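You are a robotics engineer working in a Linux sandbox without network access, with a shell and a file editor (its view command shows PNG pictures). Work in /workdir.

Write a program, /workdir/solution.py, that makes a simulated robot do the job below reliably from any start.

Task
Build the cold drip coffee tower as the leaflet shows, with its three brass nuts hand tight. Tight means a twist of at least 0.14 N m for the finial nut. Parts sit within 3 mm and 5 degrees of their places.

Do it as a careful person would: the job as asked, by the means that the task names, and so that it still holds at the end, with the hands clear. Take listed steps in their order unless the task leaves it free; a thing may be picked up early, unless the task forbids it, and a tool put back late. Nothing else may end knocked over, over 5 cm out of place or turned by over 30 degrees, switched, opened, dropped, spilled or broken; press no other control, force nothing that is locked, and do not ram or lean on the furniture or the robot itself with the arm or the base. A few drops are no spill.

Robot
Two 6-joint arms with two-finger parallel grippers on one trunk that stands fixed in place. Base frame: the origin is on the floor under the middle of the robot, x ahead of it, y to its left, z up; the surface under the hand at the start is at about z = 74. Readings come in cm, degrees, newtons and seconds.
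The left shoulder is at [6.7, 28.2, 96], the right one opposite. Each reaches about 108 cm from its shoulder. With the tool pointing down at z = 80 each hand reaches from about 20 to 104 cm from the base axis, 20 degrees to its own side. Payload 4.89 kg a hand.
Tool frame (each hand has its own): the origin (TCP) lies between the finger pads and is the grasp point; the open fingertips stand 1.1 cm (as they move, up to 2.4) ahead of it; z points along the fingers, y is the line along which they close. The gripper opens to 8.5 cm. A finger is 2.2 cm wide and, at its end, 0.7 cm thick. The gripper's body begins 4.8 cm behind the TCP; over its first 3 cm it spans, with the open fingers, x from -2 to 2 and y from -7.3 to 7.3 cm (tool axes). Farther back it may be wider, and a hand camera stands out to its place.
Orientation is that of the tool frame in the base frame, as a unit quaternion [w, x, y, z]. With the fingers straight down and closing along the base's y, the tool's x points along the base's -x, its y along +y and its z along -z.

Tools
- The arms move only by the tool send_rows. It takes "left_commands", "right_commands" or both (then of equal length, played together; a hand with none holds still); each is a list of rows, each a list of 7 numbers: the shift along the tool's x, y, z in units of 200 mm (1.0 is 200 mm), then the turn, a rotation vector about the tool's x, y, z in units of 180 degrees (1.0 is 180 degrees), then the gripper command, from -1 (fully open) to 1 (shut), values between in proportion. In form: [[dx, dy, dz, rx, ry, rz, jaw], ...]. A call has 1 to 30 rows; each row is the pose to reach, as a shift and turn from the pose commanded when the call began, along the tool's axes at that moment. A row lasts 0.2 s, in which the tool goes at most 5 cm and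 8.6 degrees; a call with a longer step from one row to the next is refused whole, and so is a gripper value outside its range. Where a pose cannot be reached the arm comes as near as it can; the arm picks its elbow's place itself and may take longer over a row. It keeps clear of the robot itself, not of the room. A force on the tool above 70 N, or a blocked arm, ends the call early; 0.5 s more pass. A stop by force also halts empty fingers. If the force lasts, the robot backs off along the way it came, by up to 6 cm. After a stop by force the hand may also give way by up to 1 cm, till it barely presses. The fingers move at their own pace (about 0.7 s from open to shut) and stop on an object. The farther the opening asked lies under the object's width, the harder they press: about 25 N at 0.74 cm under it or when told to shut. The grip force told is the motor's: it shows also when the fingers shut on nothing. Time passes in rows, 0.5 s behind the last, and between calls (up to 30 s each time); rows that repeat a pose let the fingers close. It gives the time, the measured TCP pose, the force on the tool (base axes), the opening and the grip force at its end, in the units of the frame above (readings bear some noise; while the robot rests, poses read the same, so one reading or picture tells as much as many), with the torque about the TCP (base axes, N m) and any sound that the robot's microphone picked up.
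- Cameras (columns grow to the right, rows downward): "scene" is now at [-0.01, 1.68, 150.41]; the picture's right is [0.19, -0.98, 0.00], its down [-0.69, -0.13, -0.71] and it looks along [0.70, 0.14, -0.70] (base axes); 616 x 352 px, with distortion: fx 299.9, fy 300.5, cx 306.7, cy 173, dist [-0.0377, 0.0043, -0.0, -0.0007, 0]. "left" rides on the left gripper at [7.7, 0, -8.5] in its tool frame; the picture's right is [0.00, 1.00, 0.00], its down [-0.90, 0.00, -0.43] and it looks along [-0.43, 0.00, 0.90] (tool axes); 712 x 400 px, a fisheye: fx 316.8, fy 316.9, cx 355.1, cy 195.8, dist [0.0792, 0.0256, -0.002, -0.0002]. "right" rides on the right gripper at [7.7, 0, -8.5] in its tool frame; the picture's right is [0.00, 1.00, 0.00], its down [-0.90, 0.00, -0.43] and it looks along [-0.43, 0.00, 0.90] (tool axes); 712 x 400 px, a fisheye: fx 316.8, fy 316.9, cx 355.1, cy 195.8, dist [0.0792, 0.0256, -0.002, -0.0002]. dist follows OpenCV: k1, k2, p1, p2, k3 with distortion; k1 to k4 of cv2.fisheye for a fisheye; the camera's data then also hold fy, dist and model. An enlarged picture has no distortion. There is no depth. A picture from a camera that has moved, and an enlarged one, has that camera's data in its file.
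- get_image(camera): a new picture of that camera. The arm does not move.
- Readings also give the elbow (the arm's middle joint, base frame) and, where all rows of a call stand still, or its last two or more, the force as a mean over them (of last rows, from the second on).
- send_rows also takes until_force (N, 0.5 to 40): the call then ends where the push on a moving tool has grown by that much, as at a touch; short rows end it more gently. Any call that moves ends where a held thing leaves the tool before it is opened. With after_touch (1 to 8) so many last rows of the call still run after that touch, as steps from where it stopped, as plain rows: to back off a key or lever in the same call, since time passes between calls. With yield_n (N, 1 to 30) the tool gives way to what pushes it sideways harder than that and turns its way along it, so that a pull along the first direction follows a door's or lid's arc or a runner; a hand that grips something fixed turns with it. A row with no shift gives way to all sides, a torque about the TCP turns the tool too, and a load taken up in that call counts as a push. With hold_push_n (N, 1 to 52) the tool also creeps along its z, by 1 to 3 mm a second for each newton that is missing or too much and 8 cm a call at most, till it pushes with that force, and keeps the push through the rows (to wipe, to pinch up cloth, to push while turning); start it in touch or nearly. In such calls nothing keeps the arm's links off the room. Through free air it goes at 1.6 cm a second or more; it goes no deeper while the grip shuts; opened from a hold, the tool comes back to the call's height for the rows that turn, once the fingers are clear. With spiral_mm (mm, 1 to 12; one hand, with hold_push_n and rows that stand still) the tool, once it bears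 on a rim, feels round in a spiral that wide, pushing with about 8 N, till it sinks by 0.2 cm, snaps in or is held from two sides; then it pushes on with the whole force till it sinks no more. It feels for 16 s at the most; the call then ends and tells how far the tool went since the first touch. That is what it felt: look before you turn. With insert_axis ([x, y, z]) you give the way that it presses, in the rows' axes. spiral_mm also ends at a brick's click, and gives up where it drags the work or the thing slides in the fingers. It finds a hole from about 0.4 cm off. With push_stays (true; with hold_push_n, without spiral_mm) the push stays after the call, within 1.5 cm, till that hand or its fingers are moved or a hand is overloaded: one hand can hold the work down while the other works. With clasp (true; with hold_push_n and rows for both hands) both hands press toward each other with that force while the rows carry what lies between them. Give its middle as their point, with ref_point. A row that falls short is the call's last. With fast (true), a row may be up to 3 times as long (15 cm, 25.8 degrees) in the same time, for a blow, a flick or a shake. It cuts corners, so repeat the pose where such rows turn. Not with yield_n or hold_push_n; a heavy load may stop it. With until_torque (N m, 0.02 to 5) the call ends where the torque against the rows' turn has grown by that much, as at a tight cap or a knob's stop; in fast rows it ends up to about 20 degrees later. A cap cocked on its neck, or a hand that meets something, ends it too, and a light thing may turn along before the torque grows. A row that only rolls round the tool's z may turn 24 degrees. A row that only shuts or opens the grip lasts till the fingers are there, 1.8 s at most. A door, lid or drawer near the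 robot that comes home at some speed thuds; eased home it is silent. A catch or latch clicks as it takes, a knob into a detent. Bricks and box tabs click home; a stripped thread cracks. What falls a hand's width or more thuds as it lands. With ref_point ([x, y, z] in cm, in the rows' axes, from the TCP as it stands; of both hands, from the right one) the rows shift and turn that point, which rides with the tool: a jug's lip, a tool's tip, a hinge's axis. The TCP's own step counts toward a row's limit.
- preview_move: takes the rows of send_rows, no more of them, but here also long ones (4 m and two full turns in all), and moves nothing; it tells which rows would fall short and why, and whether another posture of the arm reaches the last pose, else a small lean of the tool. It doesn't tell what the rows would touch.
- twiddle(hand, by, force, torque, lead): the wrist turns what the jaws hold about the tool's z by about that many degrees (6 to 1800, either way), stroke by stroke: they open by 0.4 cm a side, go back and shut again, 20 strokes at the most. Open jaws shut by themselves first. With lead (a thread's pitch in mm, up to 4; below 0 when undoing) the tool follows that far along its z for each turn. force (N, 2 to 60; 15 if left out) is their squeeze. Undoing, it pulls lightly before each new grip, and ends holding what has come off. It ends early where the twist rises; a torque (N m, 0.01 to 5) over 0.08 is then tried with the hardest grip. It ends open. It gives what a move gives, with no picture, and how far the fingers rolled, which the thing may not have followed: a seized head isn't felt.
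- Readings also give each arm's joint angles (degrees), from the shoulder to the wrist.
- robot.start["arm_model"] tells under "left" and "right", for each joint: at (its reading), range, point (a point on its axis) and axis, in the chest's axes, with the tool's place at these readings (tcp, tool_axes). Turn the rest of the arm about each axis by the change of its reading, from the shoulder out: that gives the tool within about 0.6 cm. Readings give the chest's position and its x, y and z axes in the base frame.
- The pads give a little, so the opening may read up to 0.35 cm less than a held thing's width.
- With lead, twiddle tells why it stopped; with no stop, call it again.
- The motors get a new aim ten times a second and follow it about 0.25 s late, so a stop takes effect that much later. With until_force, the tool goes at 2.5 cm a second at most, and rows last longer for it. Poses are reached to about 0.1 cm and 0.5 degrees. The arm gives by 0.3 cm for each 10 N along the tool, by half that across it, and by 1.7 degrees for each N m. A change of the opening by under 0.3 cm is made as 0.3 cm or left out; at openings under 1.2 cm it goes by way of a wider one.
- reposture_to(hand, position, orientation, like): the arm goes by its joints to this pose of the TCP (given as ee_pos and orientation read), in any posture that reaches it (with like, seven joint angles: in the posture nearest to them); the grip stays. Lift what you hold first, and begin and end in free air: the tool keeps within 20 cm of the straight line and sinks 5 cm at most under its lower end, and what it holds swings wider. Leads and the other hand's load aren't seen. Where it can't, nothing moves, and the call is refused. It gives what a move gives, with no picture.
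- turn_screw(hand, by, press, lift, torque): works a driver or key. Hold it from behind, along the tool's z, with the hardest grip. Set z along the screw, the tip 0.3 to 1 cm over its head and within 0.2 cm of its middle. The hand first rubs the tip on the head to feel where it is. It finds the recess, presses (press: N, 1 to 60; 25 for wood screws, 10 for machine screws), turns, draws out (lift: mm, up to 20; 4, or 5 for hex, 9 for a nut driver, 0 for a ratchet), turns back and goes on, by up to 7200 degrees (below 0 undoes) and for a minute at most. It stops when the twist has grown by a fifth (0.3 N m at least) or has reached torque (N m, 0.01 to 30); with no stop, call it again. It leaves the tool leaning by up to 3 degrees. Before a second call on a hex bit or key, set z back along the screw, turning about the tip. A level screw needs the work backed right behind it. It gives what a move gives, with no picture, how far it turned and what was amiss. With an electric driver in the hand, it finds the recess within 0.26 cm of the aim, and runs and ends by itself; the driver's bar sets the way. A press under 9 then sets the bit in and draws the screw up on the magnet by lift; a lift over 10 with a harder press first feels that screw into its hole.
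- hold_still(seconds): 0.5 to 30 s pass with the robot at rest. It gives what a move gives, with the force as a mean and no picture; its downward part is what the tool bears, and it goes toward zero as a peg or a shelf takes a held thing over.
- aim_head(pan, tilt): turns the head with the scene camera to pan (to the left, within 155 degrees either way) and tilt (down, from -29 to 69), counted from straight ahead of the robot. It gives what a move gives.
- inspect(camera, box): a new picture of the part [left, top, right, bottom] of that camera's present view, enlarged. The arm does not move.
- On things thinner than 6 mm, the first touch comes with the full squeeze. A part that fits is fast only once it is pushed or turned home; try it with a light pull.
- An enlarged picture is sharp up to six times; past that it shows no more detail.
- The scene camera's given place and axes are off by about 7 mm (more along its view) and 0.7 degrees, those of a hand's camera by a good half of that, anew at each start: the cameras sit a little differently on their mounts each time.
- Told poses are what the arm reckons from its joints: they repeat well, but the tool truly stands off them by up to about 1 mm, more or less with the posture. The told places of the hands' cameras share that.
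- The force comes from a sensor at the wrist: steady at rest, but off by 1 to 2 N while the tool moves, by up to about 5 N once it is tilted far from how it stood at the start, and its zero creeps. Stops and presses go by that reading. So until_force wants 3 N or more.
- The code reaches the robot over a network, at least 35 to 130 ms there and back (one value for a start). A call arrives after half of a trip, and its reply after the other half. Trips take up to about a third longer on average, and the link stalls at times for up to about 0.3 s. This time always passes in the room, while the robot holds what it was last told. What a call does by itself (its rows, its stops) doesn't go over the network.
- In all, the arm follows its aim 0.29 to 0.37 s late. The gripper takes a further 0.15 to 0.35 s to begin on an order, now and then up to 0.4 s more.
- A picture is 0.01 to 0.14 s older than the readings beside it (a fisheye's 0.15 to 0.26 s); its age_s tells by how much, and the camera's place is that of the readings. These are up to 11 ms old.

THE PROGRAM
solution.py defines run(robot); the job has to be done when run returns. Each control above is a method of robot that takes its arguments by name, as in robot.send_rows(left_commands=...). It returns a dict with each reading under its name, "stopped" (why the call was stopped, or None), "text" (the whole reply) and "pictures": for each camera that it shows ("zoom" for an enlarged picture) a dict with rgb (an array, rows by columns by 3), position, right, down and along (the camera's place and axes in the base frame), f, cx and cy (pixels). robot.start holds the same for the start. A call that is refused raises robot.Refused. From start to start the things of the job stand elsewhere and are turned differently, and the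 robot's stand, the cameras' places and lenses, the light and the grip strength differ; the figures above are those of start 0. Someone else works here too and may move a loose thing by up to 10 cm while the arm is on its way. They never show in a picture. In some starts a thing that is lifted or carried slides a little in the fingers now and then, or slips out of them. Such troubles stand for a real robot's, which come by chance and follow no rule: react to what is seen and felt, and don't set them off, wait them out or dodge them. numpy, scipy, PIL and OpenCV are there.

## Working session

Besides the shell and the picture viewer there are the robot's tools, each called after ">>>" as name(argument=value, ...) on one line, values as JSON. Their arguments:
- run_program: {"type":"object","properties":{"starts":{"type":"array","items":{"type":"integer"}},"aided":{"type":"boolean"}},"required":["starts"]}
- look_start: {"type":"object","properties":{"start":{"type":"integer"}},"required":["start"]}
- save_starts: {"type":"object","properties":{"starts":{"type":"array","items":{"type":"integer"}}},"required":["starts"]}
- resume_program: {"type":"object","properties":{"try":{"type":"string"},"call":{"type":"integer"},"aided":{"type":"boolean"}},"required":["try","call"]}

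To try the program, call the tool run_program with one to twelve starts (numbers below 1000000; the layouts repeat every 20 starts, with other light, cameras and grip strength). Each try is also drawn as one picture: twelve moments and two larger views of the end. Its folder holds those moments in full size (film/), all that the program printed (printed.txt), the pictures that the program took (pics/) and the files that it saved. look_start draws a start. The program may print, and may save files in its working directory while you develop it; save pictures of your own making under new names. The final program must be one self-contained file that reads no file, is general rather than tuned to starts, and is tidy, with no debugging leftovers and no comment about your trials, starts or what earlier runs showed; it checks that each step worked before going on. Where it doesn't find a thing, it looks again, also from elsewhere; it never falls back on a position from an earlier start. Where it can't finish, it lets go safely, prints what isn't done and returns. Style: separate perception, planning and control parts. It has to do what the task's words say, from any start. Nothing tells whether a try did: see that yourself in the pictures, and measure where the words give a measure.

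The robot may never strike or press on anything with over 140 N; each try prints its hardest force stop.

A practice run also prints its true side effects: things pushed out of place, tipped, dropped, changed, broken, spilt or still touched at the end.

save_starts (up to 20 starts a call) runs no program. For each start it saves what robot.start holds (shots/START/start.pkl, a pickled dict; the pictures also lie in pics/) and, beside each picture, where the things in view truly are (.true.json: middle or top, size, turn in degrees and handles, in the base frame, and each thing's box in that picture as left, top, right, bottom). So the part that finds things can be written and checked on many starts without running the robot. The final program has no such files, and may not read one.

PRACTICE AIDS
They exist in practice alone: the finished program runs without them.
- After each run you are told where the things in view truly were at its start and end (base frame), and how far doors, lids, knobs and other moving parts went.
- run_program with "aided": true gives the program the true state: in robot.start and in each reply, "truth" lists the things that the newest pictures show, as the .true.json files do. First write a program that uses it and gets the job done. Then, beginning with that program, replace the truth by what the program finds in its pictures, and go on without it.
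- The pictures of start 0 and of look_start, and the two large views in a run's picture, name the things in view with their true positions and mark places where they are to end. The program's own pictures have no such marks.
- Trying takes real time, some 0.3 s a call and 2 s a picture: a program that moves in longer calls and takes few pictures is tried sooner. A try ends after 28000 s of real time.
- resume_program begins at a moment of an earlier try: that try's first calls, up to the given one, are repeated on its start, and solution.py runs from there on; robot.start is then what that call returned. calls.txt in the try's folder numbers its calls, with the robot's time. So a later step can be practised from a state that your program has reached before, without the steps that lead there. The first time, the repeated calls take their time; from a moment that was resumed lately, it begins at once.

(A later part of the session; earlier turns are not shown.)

```bash
cd /workdir && ls -la . dev dev/src && wc -l dev/src/*.py && cat dev/src/00_head.py dev/src/10_models.py
```

```text
.:
total 36
drwxr-xr-x  7 agent agent 4096 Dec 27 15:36 .
drwxr-xr-x 22 root  root  4096 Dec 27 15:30 ..
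drwxr-xr-x  3 agent agent 4096 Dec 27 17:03 dev
drwxr-xr-x  2 agent agent 4096 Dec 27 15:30 pics
drwxr-xr-x 33 agent agent 4096 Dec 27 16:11 runs
drwxr-xr-x 22 agent agent 4096 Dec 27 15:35 shots
-rw-r--r--  1 agent agent 6731 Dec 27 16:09 solution.py
drwxr-xr-x  3 agent agent 4096 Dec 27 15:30 start0

dev:
total 43772
drwxr-xr-x 3 agent agent     4096 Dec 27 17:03 .
drwxr-xr-x 7 agent agent     4096 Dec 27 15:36 ..
-rw-r--r-- 1 agent agent     6327 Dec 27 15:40 base.py
-rw-r--r-- 1 agent agent      384 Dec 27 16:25 cal1.npy
-rw-r--r-- 1 agent agent     2681 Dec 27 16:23 dimfit.py
-rw-r--r-- 1 agent agent      404 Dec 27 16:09 e1.py
-rw-r--r-- 1 agent agent     2212 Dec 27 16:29 fitround.py
-rw-r--r-- 1 agent agent     2354 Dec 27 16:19 lib.py
-rw-r--r-- 1 agent agent 44681125 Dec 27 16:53 maps.pkl
-rw-r--r-- 1 agent agent     4903 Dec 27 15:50 meas.py
-rw-r--r-- 1 agent agent      773 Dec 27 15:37 mont.py
-rw-r--r-- 1 agent agent      514 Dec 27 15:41 show.py
-rw-r--r-- 1 agent agent      233 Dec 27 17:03 simall.sh
-rw-r--r-- 1 agent agent     2350 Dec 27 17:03 simplan.py
drwxr-xr-x 2 agent agent     4096 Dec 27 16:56 src
-rw-r--r-- 1 agent agent    62206 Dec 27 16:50 stock.pkl
-rw-r--r-- 1 agent agent     6733 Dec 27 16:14 survey_mounts.pkl

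dev/src:
total 88
drwxr-xr-x 2 agent agent  4096 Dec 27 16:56 .
drwxr-xr-x 3 agent agent  4096 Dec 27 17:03 ..
-rw-r--r-- 1 agent agent  3245 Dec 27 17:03 00_head.py
-rw-r--r-- 1 agent agent  9077 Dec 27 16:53 10_models.py
-rw-r--r-- 1 agent agent  2657 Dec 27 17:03 15_solids.py
-rw-r--r-- 1 agent agent 13025 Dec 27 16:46 20_camera.py
-rw-r--r-- 1 agent agent  9053 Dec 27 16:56 30_find.py
-rw-r--r-- 1 agent agent  3856 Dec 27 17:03 40_arm.py
-rw-r--r-- 1 agent agent  4991 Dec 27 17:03 45_room.py
-rw-r--r-- 1 agent agent  7427 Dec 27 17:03 50_grasp.py
-rw-r--r-- 1 agent agent  4579 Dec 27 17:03 55_tow.py
-rw-r--r-- 1 agent agent  3174 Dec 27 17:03 58_steps.py
  120 dev/src/00_head.py
  179 dev/src/10_models.py
   64 dev/src/15_solids.py
  246 dev/src/20_camera.py
  178 dev/src/30_find.py
   68 dev/src/40_arm.py
   87 dev/src/45_room.py
  166 dev/src/50_grasp.py
   86 dev/src/55_tow.py
   78 dev/src/58_steps.py
 1272 total
"""Builds the cold drip coffee tower in the order of its leaflet.

Parts of this file: geometry, part models, perception, planning, control, the job.
Lengths are in cm, angles in degrees, and a pose is a 4 x 4 matrix in the base frame.
"""
import copy
import itertools
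import math
from dataclasses import dataclass, replace
from functools import cached_property

import cv2
import numpy as np
from scipy.optimize import linear_sum_assignment
from scipy.spatial.transform import Rotation

# ======================================================================================
# Geometry
# ======================================================================================

HANDS = ("left", "right")
TABLE_Z = 74.0
UP = np.array([0.0, 0.0, 1.0])


def shift(x=0.0, y=0.0, z=0.0):
    pose = np.eye(4)
    pose[:3, 3] = x, y, z
    return pose


def turn(x=0.0, y=0.0, z=0.0):
    """The pose that turns by this rotation vector."""
    pose = np.eye(4)
    pose[:3, :3] = cv2.Rodrigues(np.radians([x, y, z]))[0]
    return pose


def turns(axis, degrees):
    """A stack of poses that turn about one axis (0, 1 or 2)."""
    angles = np.radians(degrees)
    poses = np.zeros(np.shape(angles) + (4, 4)) + np.eye(4)
    i, j = (axis + 1) % 3, (axis + 2) % 3
    poses[..., i, i] = poses[..., j, j] = np.cos(angles)
    poses[..., j, i], poses[..., i, j] = np.sin(angles), -np.sin(angles)
    return poses


def shifts(axis, lengths):
    """A stack of poses that shift along one axis."""
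    poses = np.zeros(np.shape(lengths) + (4, 4)) + np.eye(4)
    poses[..., axis, 3] = lengths
    return poses


def combined(*stacks):
    """Every product of one pose from each stack."""
    poses = np.eye(4)[None]
    for stack in stacks:
        poses = (poses[:, None] @ stack).reshape(-1, 4, 4)
    return poses


def step(values):
    """The pose made of three shifts and a rotation vector."""
    return shift(*values[:3]) @ turn(*values[3:])


def step_values(pose):
    return np.r_[pose[:3, 3], Rotation.from_matrix(pose[:3, :3]).as_rotvec(degrees=True)]


def inverse(pose):
    return np.linalg.inv(pose)


def carry(pose, points):
    """Points of a frame, given in the frame that holds its pose (or its stack of poses)."""
    return points @ np.swapaxes(pose[..., :3, :3], -1, -2) + pose[..., None, :3, 3]


def place_of(pose):
    return pose[..., :3, 3]


def yaw_of(pose):
    return math.degrees(math.atan2(pose[1, 0], pose[0, 0]))


def tilt_of(pose):
    return math.degrees(math.acos(np.clip(pose[2, 2], -1, 1)))


def level(pose):
    """The upright pose at the same place and yaw."""
    return shift(*place_of(pose)) @ turn(z=yaw_of(pose))


def apart(a, b):
    """The level distance between two poses."""
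    return float(np.linalg.norm(a[:2, 3] - b[:2, 3]))


def unit(vectors):
    return vectors / np.maximum(np.linalg.norm(vectors, axis=-1, keepdims=True), 1e-9)


def thinned(rows, count):
    return rows[np.linspace(0, len(rows) - 1, min(count, len(rows))).astype(int)]


def pointing_down(yaw=0.0, pitch=0.0):
    """Tool turn: fingers down, leaning by pitch toward the heading yaw, camera behind them."""
    return turn(z=yaw) @ turn(y=180 - pitch)




class Mishap(Exception):
    """A step didn't go as planned."""
# ======================================================================================
# Part models
# ======================================================================================

TABLE, BLACK, WALNUT, BEECH, BRASS, AMBER, GLASS, STEEL, CHINA = range(9)


class Shape:
    """What a camera can see of a solid: points on its edges and faces, and its triangles.

    An edge row holds a point, the edge's direction, the normals of its two faces and
    whether it is sharp. A face row holds a point, its normal, its material and its area.
    """

    def __init__(self, edges=(), faces=(), triangles=()):
        self.edges = np.array(edges, float).reshape(-1, 13)
        self.faces = np.array(faces, float).reshape(-1, 8)
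        self.triangles = np.array(triangles, float).reshape(-1, 3, 3)

    def __add__(self, other):
        return Shape(np.r_[self.edges, other.edges], np.r_[self.faces, other.faces],
                     np.r_[self.triangles, other.triangles])

    def at(self, pose):
        edges, faces, rot = self.edges.copy(), self.faces.copy(), pose[:3, :3]
        edges[:, :12] = (edges[:, :12].reshape(-1, 3) @ rot.T).reshape(-1, 12)
        faces[:, :6] = (faces[:, :6].reshape(-1, 3) @ rot.T).reshape(-1, 6)
        edges[:, :3] += place_of(pose)
        faces[:, :3] += place_of(pose)
        return Shape(edges, faces, carry(pose, self.triangles))


def spread(a, b, spacing):
    count = max(1, round(np.linalg.norm(b - a) / spacing))
    return [a + (b - a) * (k + 0.5) / count for k in range(count)]


def edge_rows(a, b, first, second, sharp=True, spacing=0.3):
    return [np.r_[point, unit(b - a), first, second, sharp] for point in spread(a, b, spacing)]


def swept(rings, material, smooth):
    """The skin over a stack of closed rings of corners, listed from the underside on."""
    edges, faces, triangles, see_through = [], [], [], material in (GLASS, AMBER)
    lower, upper = rings[:-1], rings[1:]
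    lower_next, upper_next = np.roll(lower, -1, 1), np.roll(upper, -1, 1)
    normals = unit(np.cross(upper_next - lower, upper - lower_next))
    for i, j in np.ndindex(normals.shape[:2]):
        a, b, c, d, normal = lower[i, j], lower_next[i, j], upper_next[i, j], upper[i, j], normals[i, j]
        if i and j % max(1, round(0.2 / max(np.linalg.norm(b - a), 0.02))) == 0:
            before = -normal if see_through else normals[i - 1, j]
            edges += edge_rows(a, b, before, normal, before @ normal < 0.95)
        if abs(normal[2]) < 0.95:
            edges += edge_rows(a, d, normals[i, j - 1], normal, not smooth)
        if not see_through:
            triangles += [(a, b, c), (a, c, d)]
        if not smooth or j % 2:
            lines = spread(np.r_[a, b], np.r_[d, c], 1.0)
            for line in lines:
                points = spread(line[:3], line[3:], 0.8)
                area = np.linalg.norm(line[3:] - line[:3]) * np.linalg.norm(d - a) * (1 + smooth)
                faces += [np.r_[p, normal, material, area / len(lines) / len(points)] for p in points]
    return Shape(edges, faces, triangles)


def ring(radius, z, count=40):
    angles = np.linspace(0, 2 * np.pi, count, endpoint=False)
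    return np.c_[radius * np.cos(angles), radius * np.sin(angles), np.full(count, z)]


def lathe(profile, material):
    """A round body from its outline of (radius, height) corners."""
    return swept(np.array([ring(radius, z) for radius, z in profile]), material, True)


def block(width, depth, profile, material):
    """A square-cornered body from its outline of (inset, height) corners, closed at both ends."""
    signs = np.array([[1, -1], [1, 1], [-1, 1], [-1, -1]])
    halves = [(0, 0, profile[0][1])] + [(width / 2 - e, depth / 2 - e, z) for e, z in profile]
    halves.append((0, 0, profile[-1][1]))
    rings = [np.c_[signs * (x, y), np.full(4, z)] for x, y, z in halves]
    return swept(np.array(rings), material, False)


def slab(width, depth, low, high, material):
    return block(width, depth, [(0, low), (0, high)], material)


def drawn(corners, normals):
    """A closed line on a surface: the rim of a hole, a groove, the edge of a mesh."""
    return Shape([row for a, b, normal in zip(corners, np.roll(corners, -1, 0), normals)
                  for row in edge_rows(a, b, normal, normal)])


def circle(radius, z, on_top=True):
    return drawn(ring(radius, z), [UP] * 40 if on_top else ring(1, 0))


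def rectangle(x0, y0, x1, y1, z=0.0):
    return drawn(np.array([(x0, y0, z), (x1, y0, z), (x1, y1, z), (x0, y1, z)]), [UP] * 4)


def tenon(low, high, material):
    return block(1.0, 1.0, [(0, low), (0, high - 0.25), (0.11, high)], material)


def total(shapes):
    return sum(shapes, Shape())


# The foot and the shelves have their origin on the tower's axis; the columns stand round it.
POSTS = [shift(0, 6.25), shift(-5.41, -3.125), shift(5.41, -3.125)]
FOOT_MIDDLE, SHELF_MIDDLE = shift(y=0.98), shift(y=1.55)
RACK_SEATS = [("long column" if y > 0 else "studded column", shift(x, y, 1.0))
              for y in (3.0, -3.0) for x in (-5.2, 0.0, 5.2)]


def foot_shape():
    arc = [(0.19 * (1 - math.sin(a)), 0.19 * (1 - math.cos(a))) for a in np.radians(np.arange(0, 91, 15))]
    outline = [(inset, 0.42 + rise) for inset, rise in arc] + [(inset, 2 - rise) for inset, rise in arc[::-1]]
    plate = block(16, 14.6, outline, BLACK).at(FOOT_MIDDLE)
    rim = lathe([(4.19, 2), (4.18, 2), (4.18, 2.42), (4.1, 2.5), (3.94, 2.3), (3.94, 2), (3.93, 2)], BRASS)
    return plate + rim + total(tenon(2, 3.5, BRASS).at(post) for post in POSTS)


def shelf_shape():
    shape = slab(14.4, 13, 0, 1.2, WALNUT).at(SHELF_MIDDLE)
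    shape.faces = shape.faces[np.hypot(shape.faces[:, 0], shape.faces[:, 1]) > 2.3]
    return shape + circle(2.07, 1.2) + total(rectangle(-0.59, -0.59, 0.59, 0.59, 1.2).at(post) for post in POSTS)


SHAPES = {
    "foot": foot_shape(),
    "shelf": shelf_shape(),
    "long column": slab(2, 2, 0, 11.8, WALNUT) + tenon(11.8, 14.5, WALNUT),
    "studded column": (slab(2, 2, 0, 10, WALNUT) + tenon(10, 11.2, BRASS)
                       + lathe([(0.3, 11.2), (0.3, 12.3), (0.22, 12.4), (0, 12.4)], BRASS)),
    "carafe": (lathe([(0, 0), (3.8, 0.05), (3.8, 3), (2.38, 5.95)], GLASS)
               + lathe([(2.38, 7.3), (2.38, 7.95), (2.05, 7.95), (2.05, 7.3)], GLASS)
               + lathe([(2.38, 5.95), (2.6, 5.95), (2.6, 7.3), (2.38, 7.3), (2.38, 5.95)], BEECH)),
    "funnel": lathe([(0, 0), (1.85, 0), (1.97, 0.12), (1.97, 0.9), (2.7, 0.9), (2.7, 2), (2.4, 2),
                     (0.5, 0.9), (0.5, 0)], CHINA),
    "filter holder": lathe([(0, 0), (1.82, 0), (1.97, 0.15), (1.97, 1.5), (3, 1.55), (3, 3.08), (2.77, 3.1),
                            (2.65, 2.98), (2.65, 1.9), (0.4, 1.9), (0.3, 1.4)], BLACK) + circle(3.01, 1.9, False),
    "filter disc": lathe([(0, 0), (2.47, 0), (2.57, 0.1), (2.57, 0.3), (2.47, 0.4), (0.6, 0.4), (0.6, 2.1),
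                          (0.5, 2.2), (0, 2.2)], STEEL) + circle(2.2, 0.4),
    "barrel": lathe([(2.3, 0), (2.6, 0), (2.6, 5.78), (2.3, 5.78), (2.3, 0), (2.6, 0)], AMBER),
    "spreader": lathe([(0, 0), (2.1, 0), (2.2, 0.1), (2.2, 0.7), (2.7, 0.75), (2.7, 1.68), (2.48, 1.7),
                       (2.4, 1.62), (2.4, 1), (0.5, 1), (0.4, 0.6)], STEEL) + circle(2.71, 1, False),
    "nut": lathe([(0, 0), (1.1, 0.03), (1.1, 1.4), (1.06, 1.8), (0.72, 2.4), (0, 2.6)], BRASS) + circle(1.11, 1.4, False),
    "valve": lathe([(0, 0), (1.82, 0), (1.97, 0.15), (1.97, 1.4), (2.5, 1.45), (2.5, 1.78), (2.25, 1.8),
                    (2.25, 3.38), (2, 3.4), (1.89, 3.3), (1.89, 1.8), (0.3, 1.8), (0.2, 1.4)], BRASS),
    "water glass": lathe([(0, 0), (1.78, 0), (1.78, 1.8), (2.95, 2.95), (2.95, 9), (2.64, 9), (2.64, 2.95)], GLASS),
    "lid": (lathe([(0, 0), (2.4, 0), (2.52, 0.12), (2.52, 0.8), (2.85, 0.8), (2.95, 0.9), (2.95, 1.3),
                   (2.85, 1.4), (0, 1.4)], WALNUT) + lathe([(0.8, 1.4), (0.8, 2.6), (0.6, 2.8), (0, 2.8)], BRASS)),
}
SHAPES["rack"] = slab(15.6, 11, 0, 1, BEECH) + total(SHAPES[kind].at(seat) for kind, seat in RACK_SEATS)


def finger_reach(opening):
    """How far the fingertips stand ahead of the TCP."""
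    return float(np.interp(opening, [2.0, 3.4, 5.3, 6.5, 8.5], [2.45, 2.4, 2.1, 1.9, 1.1]))


def finger_spheres(opening):
    """Spheres (x, y, z, radius) that fill the finger on the tool's +y side and its links."""
    pad, tip = opening / 2, finger_reach(opening)
    end = [(x, pad + 0.38, tip - 0.38, 0.38) for x in (-0.72, 0, 0.72)]
    shaft = [(x, pad + 0.7, tip - back, 0.72) for x in (-0.5, 0.5) for back in (1.2, 1.9, 2.6, 3.3)]
    links = np.linspace((0, pad + 1.6, tip - 5.2, 1.6), (0, 5.2, -7.8, 2.0), 4)
    return np.array(end + shaft + list(links))


def hand_spheres(opening):
    """Spheres that fill the gripper, its camera and its mount, in the tool's frame."""
    finger = finger_spheres(opening)
    body = [(0, -2, -6.8, 2.1), (0, 2, -6.8, 2.1), (-3.6, 0, -10, 2.2), (5, 0, -11, 1.8), (8.1, 0, -9.8, 2.2),
            (0, 0, -12.5, 4.3), (0, 0, -16.5, 4.3), (0, 0, -20.5, 4.5)]
    return np.r_[finger, finger * (1, -1, 1, 1), body]
```

```bash
cd /workdir && cat dev/src/15_solids.py dev/src/20_camera.py
```

```text
def box(width, depth, low, high, at=np.eye(4), bore=-99.0):
    """A solid: its frame, its half sizes, its corner radius, its heights and the radius of its bore."""
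    return at, (width / 2, depth / 2, 0.0, low, high, bore)


def drum(radius, low, high, bore=-99.0):
    return np.eye(4), (0.0, 0.0, radius, low, high, bore)


SOLIDS = {
    "rack": [box(15.6, 11, 0, 1), box(11.4, 7, 1, 2.5)],
    "foot": [box(16, 14.6, 0, 2, FOOT_MIDDLE), drum(4.2, 2, 2.5)] + [box(1, 1, 2, 3.5, post) for post in POSTS],
    "shelf": [box(14.4, 13, 0, 1.2, SHELF_MIDDLE, bore=2.07)],
    "long column": [box(2, 2, 0, 11.8), box(1, 1, 11.8, 14.5)],
    "studded column": [box(2, 2, 0, 10), box(1, 1, 10, 11.2), drum(0.3, 11.2, 12.4)],
    "carafe": [drum(3.8, 0, 3.8), drum(3.3, 3.8, 5), drum(2.6, 5, 8)],
    "funnel": [drum(2.7, 0, 2)],
    "filter holder": [drum(3, 0, 1.9), drum(3, 1.9, 3.1, bore=2.65)],
    "filter disc": [drum(2.57, 0, 0.4), drum(0.6, 0.4, 2.2)],
    "barrel": [drum(2.6, 0, 5.8)],
    "spreader": [drum(2.7, 0, 1.7)],
    "nut": [drum(1.1, 0, 2.6)],
    "valve": [drum(2.5, 0, 1.8), drum(2.25, 1.8, 3.4)],
    "water glass": [drum(2.95, 0, 9)],
    "lid": [drum(2.95, 0, 1.4), drum(0.8, 1.4, 2.8)],
}
ANGULAR = ("foot", "shelf", "rack", "long column", "studded column")


def height_of(kind):
    return max(size[4] for _, size in SOLIDS[kind])


def radius_of(kind):
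    return max(math.hypot(size[0], size[1]) + size[2] + apart(at, np.eye(4)) for at, size in SOLIDS[kind])


@dataclass(eq=False)
class Thing:
    kind: str
    pose: np.ndarray
    score: float = 1.0
    built_in: bool = False

    def gaps(self, points, level=False):
        """How far points lie outside the thing, or outside its footprint if level."""
        gaps = np.full(points.shape[:-1], np.inf)
        local = carry(inverse(self.pose), points)
        for at, (half_x, half_y, radius, low, high, bore) in SOLIDS[self.kind]:
            x, y, z = np.moveaxis(carry(inverse(at), local), -1, 0)
            x, y = np.abs(x) - half_x, np.abs(y) - half_y
            side = np.hypot(np.maximum(x, 0), np.maximum(y, 0)) + np.minimum(np.maximum(x, y), 0) - radius
            if not level:
                side = np.maximum(side, bore - np.hypot(local[..., 0], local[..., 1]))
                end = np.maximum(low - z, z - high)
                side = np.hypot(np.maximum(side, 0), np.maximum(end, 0)) + np.minimum(np.maximum(side, end), 0)
            gaps = np.minimum(gaps, side)
        return gaps

    def outline(self, count=60):
        """Points spread over the thing's edges."""
        return carry(self.pose, thinned(SHAPES[self.kind].edges, count)[:, :3])


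# ======================================================================================
# Perception
# ======================================================================================

# A tone is log green, log red over green and log blue over green, each less that of the table.
# Each material has its mean tone, and its spreads in lightness, in saturation and in hue.
TONES = {
    TABLE: ((-0.04, 0.003, -0.002), (0.18, 0.03, 0.02)),
    BLACK: ((-1.3, 0.0, 0.035), (0.7, 0.06, 0.05)),
    WALNUT: ((-1.0, 0.22, -0.13), (0.7, 0.17, 0.05)),
    BEECH: ((-0.45, 0.21, -0.3), (0.4, 0.17, 0.05)),
    BRASS: ((-0.5, 0.25, -0.85), (0.9, 0.5, 0.1)),
    AMBER: ((-0.72, 0.3, -0.27), (0.28, 0.2, 0.05)),
    GLASS: ((-0.27, -0.055, -0.015), (0.22, 0.036, 0.03)),
    STEEL: ((-0.25, 0.01, -0.012), (0.4, 0.04, 0.025)),
    CHINA: ((0.05, 0.012, -0.018), (0.12, 0.02, 0.015)),
}


def hidden(points, eye, triangles):
    """Which of the points lie behind a triangle, seen from the eye."""
    corners = np.swapaxes(triangles - eye, 1, 2)
    corners = corners[np.abs(np.linalg.det(corners)) > 1e-5]
    if not len(corners) or not len(points):
        return np.zeros(len(points), bool)
    solve = np.linalg.inv(corners).astype(np.float32)
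    rays = (points - eye).astype(np.float32)
    a, b, c = (rays @ solve[:, k].T for k in range(3))
    reach = np.linalg.norm(rays, axis=1, keepdims=True)
    return ((a >= 0) & (b >= 0) & (c >= 0) & (a + b + c > reach / (reach - 0.07))).any(1)


def seen_edges(shape, eye, screens=()):
    """The edge rows that show from the eye: outlines and sharp edges that nothing covers."""
    edges = shape.edges
    view = eye - edges[:, :3]
    first, second = (edges[:, 6:9] * view).sum(1) > 0, (edges[:, 9:12] * view).sum(1) > 0
    edges = edges[(first != second) | (first & (edges[:, 12] > 0))]
    return edges[~hidden(edges[:, :3], eye, np.concatenate([shape.triangles, *screens]))]


def seen_faces(shape, eye, count):
    """So many face rows that show from the eye, spread evenly over the picture of the shape."""
    faces = shape.faces
    areas = faces[:, 7] * np.maximum((faces[:, 3:6] * unit(eye - faces[:, :3])).sum(1), 0)
    areas[areas > 0] *= ~hidden(faces[areas > 0, :3], eye, shape.triangles)
    areas *= np.where(faces[:, 6] == BRASS, 3, 1)
    return faces[np.searchsorted(np.cumsum(areas), (np.arange(count) + 0.5) / count * areas.sum())]


def sample(image, pixels):
    return cv2.remap(image, pixels.astype(np.float32), None, cv2.INTER_LINEAR)


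class View:
    """An enlarged picture from a hand camera, with the tool's pose when it was taken."""

    def __init__(self, picture, tool, opening, mount=np.eye(4)):
        rgb = np.asarray(picture["rgb"], np.float32)
        self.size = rgb.shape[1::-1]
        self.smooth = cv2.GaussianBlur(rgb, (0, 0), 1.1)
        self.focal, self.centre = picture["f"], np.array([picture["cx"], picture["cy"]], float)
        self.told = shift(*picture["position"])
        self.told[:3, :3] = np.column_stack([picture[axis] for axis in ("right", "down", "along")])
        self.tool = tool
        self.remount(mount)
        self.clear = self.past_fingers(opening)

    def reduced(self, factor):
        """The same view with so many times fewer pixels a side."""
        small = copy.copy(self)
        small.__dict__ = {key: value for key, value in vars(self).items() if key not in ("tones", "likeness", "ridges")}
        small.smaller, small.size = {}, tuple(round(side / factor) for side in self.size)
        scale = small.size[0] / self.size[0]
        small.smooth = cv2.GaussianBlur(cv2.resize(self.smooth, small.size, interpolation=cv2.INTER_AREA), (0, 0), 0.8)
        small.clear = cv2.resize(self.clear, small.size, interpolation=cv2.INTER_AREA)
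        small.focal, small.centre = self.focal * scale, (self.centre + 0.5) * scale - 0.5
        small.tones = cv2.resize(self.tones, small.size, interpolation=cv2.INTER_AREA)
        return small

    def scale_at(self, point):
        """Pixels for each cm at a point."""
        return self.focal / np.linalg.norm(point - self.eye)

    def at_scale(self, scale, point):
        factor = round(2 * self.scale_at(point) / scale) / 2
        if factor > 1 and factor not in self.smaller:
            self.smaller[factor] = self.reduced(factor)
        return self.smaller.get(factor, self)

    def remount(self, mount):
        """Allows for the camera sitting off its told place by this pose, in the tool's frame."""
        self.pose = self.tool @ mount @ inverse(self.tool) @ self.told
        self.eye = place_of(self.pose)
        self.smaller = {}

    def pixels(self, points):
        local = (points - self.eye) @ self.pose[:3, :3]
        return local[..., :2] / np.maximum(local[..., 2:], 1e-3) * self.focal + self.centre

    def past_fingers(self, opening):
        """A map that is 1 where the fingers leave the picture free."""
        clear = np.zeros(self.size[::-1], np.uint8)
        clear[3:-3, 3:-3] = 1
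        pad, tip = opening / 2, finger_reach(opening)
        for side in (-1, 1):
            corners = [(x, side * y, z) for x in (-1.25, 1.25) for y, z in (
                (pad - 0.08, tip + 0.1), (pad + 1.3, tip + 0.1), (pad - 0.08, -3), (pad + 3.3, -3))]
            outline = self.pixels(carry(self.tool, np.array(corners))).astype(np.int32)
            cv2.fillConvexPoly(clear, cv2.convexHull(outline), 0)
        return clear.astype(np.float32)

    def shows(self, points):
        return sample(self.clear, self.pixels(points)[None])[0] > 0.5 if len(points) else np.zeros(0, bool)

    @cached_property
    def tones(self):
        logs = np.log(self.smooth + 4)
        tones = np.dstack([logs[..., 1], logs[..., 0] - logs[..., 1], logs[..., 2] - logs[..., 1]])
        small = cv2.resize(tones, None, fx=1 / 8, fy=1 / 8, interpolation=cv2.INTER_AREA)
        table = np.median(small[small[..., 0] >= np.percentile(small[..., 0], 75)], axis=0)
        for _ in range(2):
            plain = ((small - table)[..., 0] > -0.35) & (np.abs(small - table)[..., 1:].max(-1) < 0.05)
            sums = cv2.GaussianBlur(np.dstack([small * plain[..., None], plain]), (0, 0), 7)
            table = (sums[..., :3] + 0.01 * table) / (sums[..., 3:] + 0.01)
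        return tones - cv2.resize(table, self.size)

    @cached_property
    def likeness(self):
        """For each material, a map from 0 to 1 of how much each pixel looks like it."""
        maps = {}
        for material, (mean, spreads) in TONES.items():
            a, b = unit(np.array(mean[1:]))
            axes = np.array([[1, 0, 0], [0, a, b], [0, -b, a]]) / np.array(spreads)[:, None]
            misses = cv2.transform(self.tones, np.c_[axes, -axes @ mean])
            maps[material] = self.clear / (1 + cv2.transform(misses * misses, np.ones((1, 3))) ** 2)
        return maps

    @cached_property
    def ridges(self):
        """A map of the edges, each as the cosine and sine of twice its normal's angle."""
        logs = np.log(self.smooth + 20)
        dx, dy = cv2.Sobel(logs, -1, 1, 0, scale=1 / 8), cv2.Sobel(logs, -1, 0, 1, scale=1 / 8)
        double = np.dstack([(dx * dx - dy * dy).mean(2), (2 * dx * dy).mean(2)])
        strength = np.sqrt(np.linalg.norm(double, axis=2, keepdims=True))
        around = cv2.GaussianBlur(strength, (0, 0), 2.5)[..., None]
        crest = np.clip(1.6 * (strength - 0.7 * around) / (around + 0.009), 0, 1)
        ridges = double / (strength ** 2 + 1e-9) * crest * self.clear[..., None]
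        return 1.3 * cv2.GaussianBlur(ridges, (0, 0), 1.0)

    def traced(self, points, poses):
        """The pixels of a shape's points at each of a stack of poses."""
        cameras = (inverse(self.pose) @ poses)[:, :3].astype(np.float32)
        local = cameras.reshape(-1, 4) @ np.c_[points, np.ones(len(points))].T.astype(np.float32)
        x, y, z = np.moveaxis(local.reshape(len(poses), 3, -1), 1, 0)
        scale = np.float32(self.focal) / np.maximum(z, 1e-3)
        return np.stack([x * scale + float(self.centre[0]), y * scale + float(self.centre[1])], -1)

    def colour_match(self, faces, poses):
        """How well the faces' materials fit the picture at each pose, and the share of them in view."""
        pixels = self.traced(faces[:, :3], poses)
        fit = sum(sample(self.likeness[material], pixels[:, faces[:, 6] == material]).sum(1)
                  for material in np.unique(faces[:, 6])) / len(faces)
        in_view = sample(self.clear, pixels).mean(1)
        return fit / np.maximum(in_view, 0.5), in_view

    def match(self, edges, faces, poses):
        """How well edges and faces together fit the picture at each pose, and the share in view."""
        pixels = self.traced(edges[:, :3], poses)
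        dx, dy = np.moveaxis(self.traced(edges[:, :3] + 0.05 * edges[:, 3:6], poses) - pixels, -1, 0)
        ridge = sample(self.ridges, pixels)
        along = (ridge[..., 0] * (dy * dy - dx * dx) - ridge[..., 1] * 2 * dx * dy) / (dx * dx + dy * dy + 1e-9)
        lines = np.maximum(along.mean(1), 0) / np.maximum(sample(self.clear, pixels).mean(1), 0.5)
        colour, in_view = self.colour_match(faces, poses)
        return lines * (0.15 + colour), in_view

    def normals(self, points, directions):
        along = unit(self.pixels(points + 0.01 * directions) - self.pixels(points))
        return np.c_[-along[:, 1], along[:, 0]]

    def nearest_edges(self, pixels, normals, window):
        """For each pixel, the way along its normal to the likeliest edge, or NaN if none shows."""
        offsets = np.arange(-window - 2, window + 3)
        along = np.c_[normals[:, 1], -normals[:, 0]]
        lines = []
        for side in (-2.0, 0.0, 2.0):
            grid = (pixels + side * along)[:, None] + offsets[:, None] * normals[:, None]
            lines.append(cv2.remap(self.smooth, grid.astype(np.float32), None, cv2.INTER_LINEAR,
                                   borderMode=cv2.BORDER_REPLICATE))
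        profile = sum(lines) / 3
        slope = np.linalg.norm(profile[:, 2:] - profile[:, :-2], axis=2) / 2
        sideways = np.linalg.norm(lines[2] - lines[0], axis=2)[:, 2:-2] / 4
        before, here, after = slope[:, :-2], slope[:, 1:-1], slope[:, 2:]
        peaks = (here >= before) & (here > after) & (here > 1.2) & (here > 1.8 * sideways)
        merit = peaks * here / (here + 4) * np.exp(-0.5 * (offsets[2:-2] / (0.6 * window)) ** 2)
        rows, best = np.arange(len(pixels)), merit.argmax(1)
        a, b, c = before[rows, best], here[rows, best], after[rows, best]
        found = offsets[2:-2][best] + 0.5 * (a - c) / np.minimum(a - 2 * b + c, -1e-6)
        return np.where(merit[rows, best] > 0, found, np.nan)


def adjust(scene, spreads, windows):
    """Finds the values for which the edges of shapes lie on the edges in pictures.

    scene(values) lists (view, shape, pose, screens); spreads tell how far each value is
    expected from zero; windows are the search widths of the rounds, in cm. Returns the values
    and the share of the visible edge points that found their edge.
    """
    spreads = np.array(spreads, float)
    values, share = np.zeros(len(spreads)), 0.0
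    for window in windows:
        matches, shown = [], 0
        for view, shape, pose, screens in scene(values):
            back = inverse(pose)
            edges = seen_edges(shape, carry(back, view.eye[None])[0], [carry(back, s) for s in screens])
            edges = edges[view.shows(carry(pose, edges[:, :3]))]
            points = carry(pose, edges[:, :3])
            pixels, normals = view.pixels(points), view.normals(points, edges[:, 3:6] @ pose[:3, :3].T)
            offsets = np.zeros(0)
            if len(edges):
                scale = view.focal / np.linalg.norm(points - view.eye, axis=1).mean()
                offsets = view.nearest_edges(pixels, normals, max(2, round(window * scale)))
            good = ~np.isnan(offsets)
            matches.append((edges[good, :3], normals[good], (pixels * normals).sum(1)[good] + offsets[good]))
            shown += len(edges)

        def misses(trial):
            return np.concatenate([(view.pixels(carry(pose, points)) * normals).sum(1) - aims
                                   for (view, _, pose, _), (points, normals, aims) in zip(scene(trial), matches)])

        miss = misses(values)
        if len(miss) < 8:
            return values, 0.0
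        slopes = np.column_stack([(misses(values + 1e-3 * row) - miss) / 1e-3 for row in np.eye(len(values))])
        change = np.zeros(len(values))
        for _ in range(6):
            rest = miss + slopes @ change
            width = max(0.7, 1.2 * np.median(np.abs(rest)))
            weights = 0.1 / (width ** 2 + rest ** 2)
            normal = slopes.T @ (slopes * weights[:, None]) + np.diag(spreads ** -2)
            change = -np.linalg.solve(normal, slopes.T @ (weights * miss) + values / spreads ** 2)
        values = values + change
        share = (np.abs(miss + slopes @ change) < 1.8).sum() / max(shown, 40)
    return values, share
```

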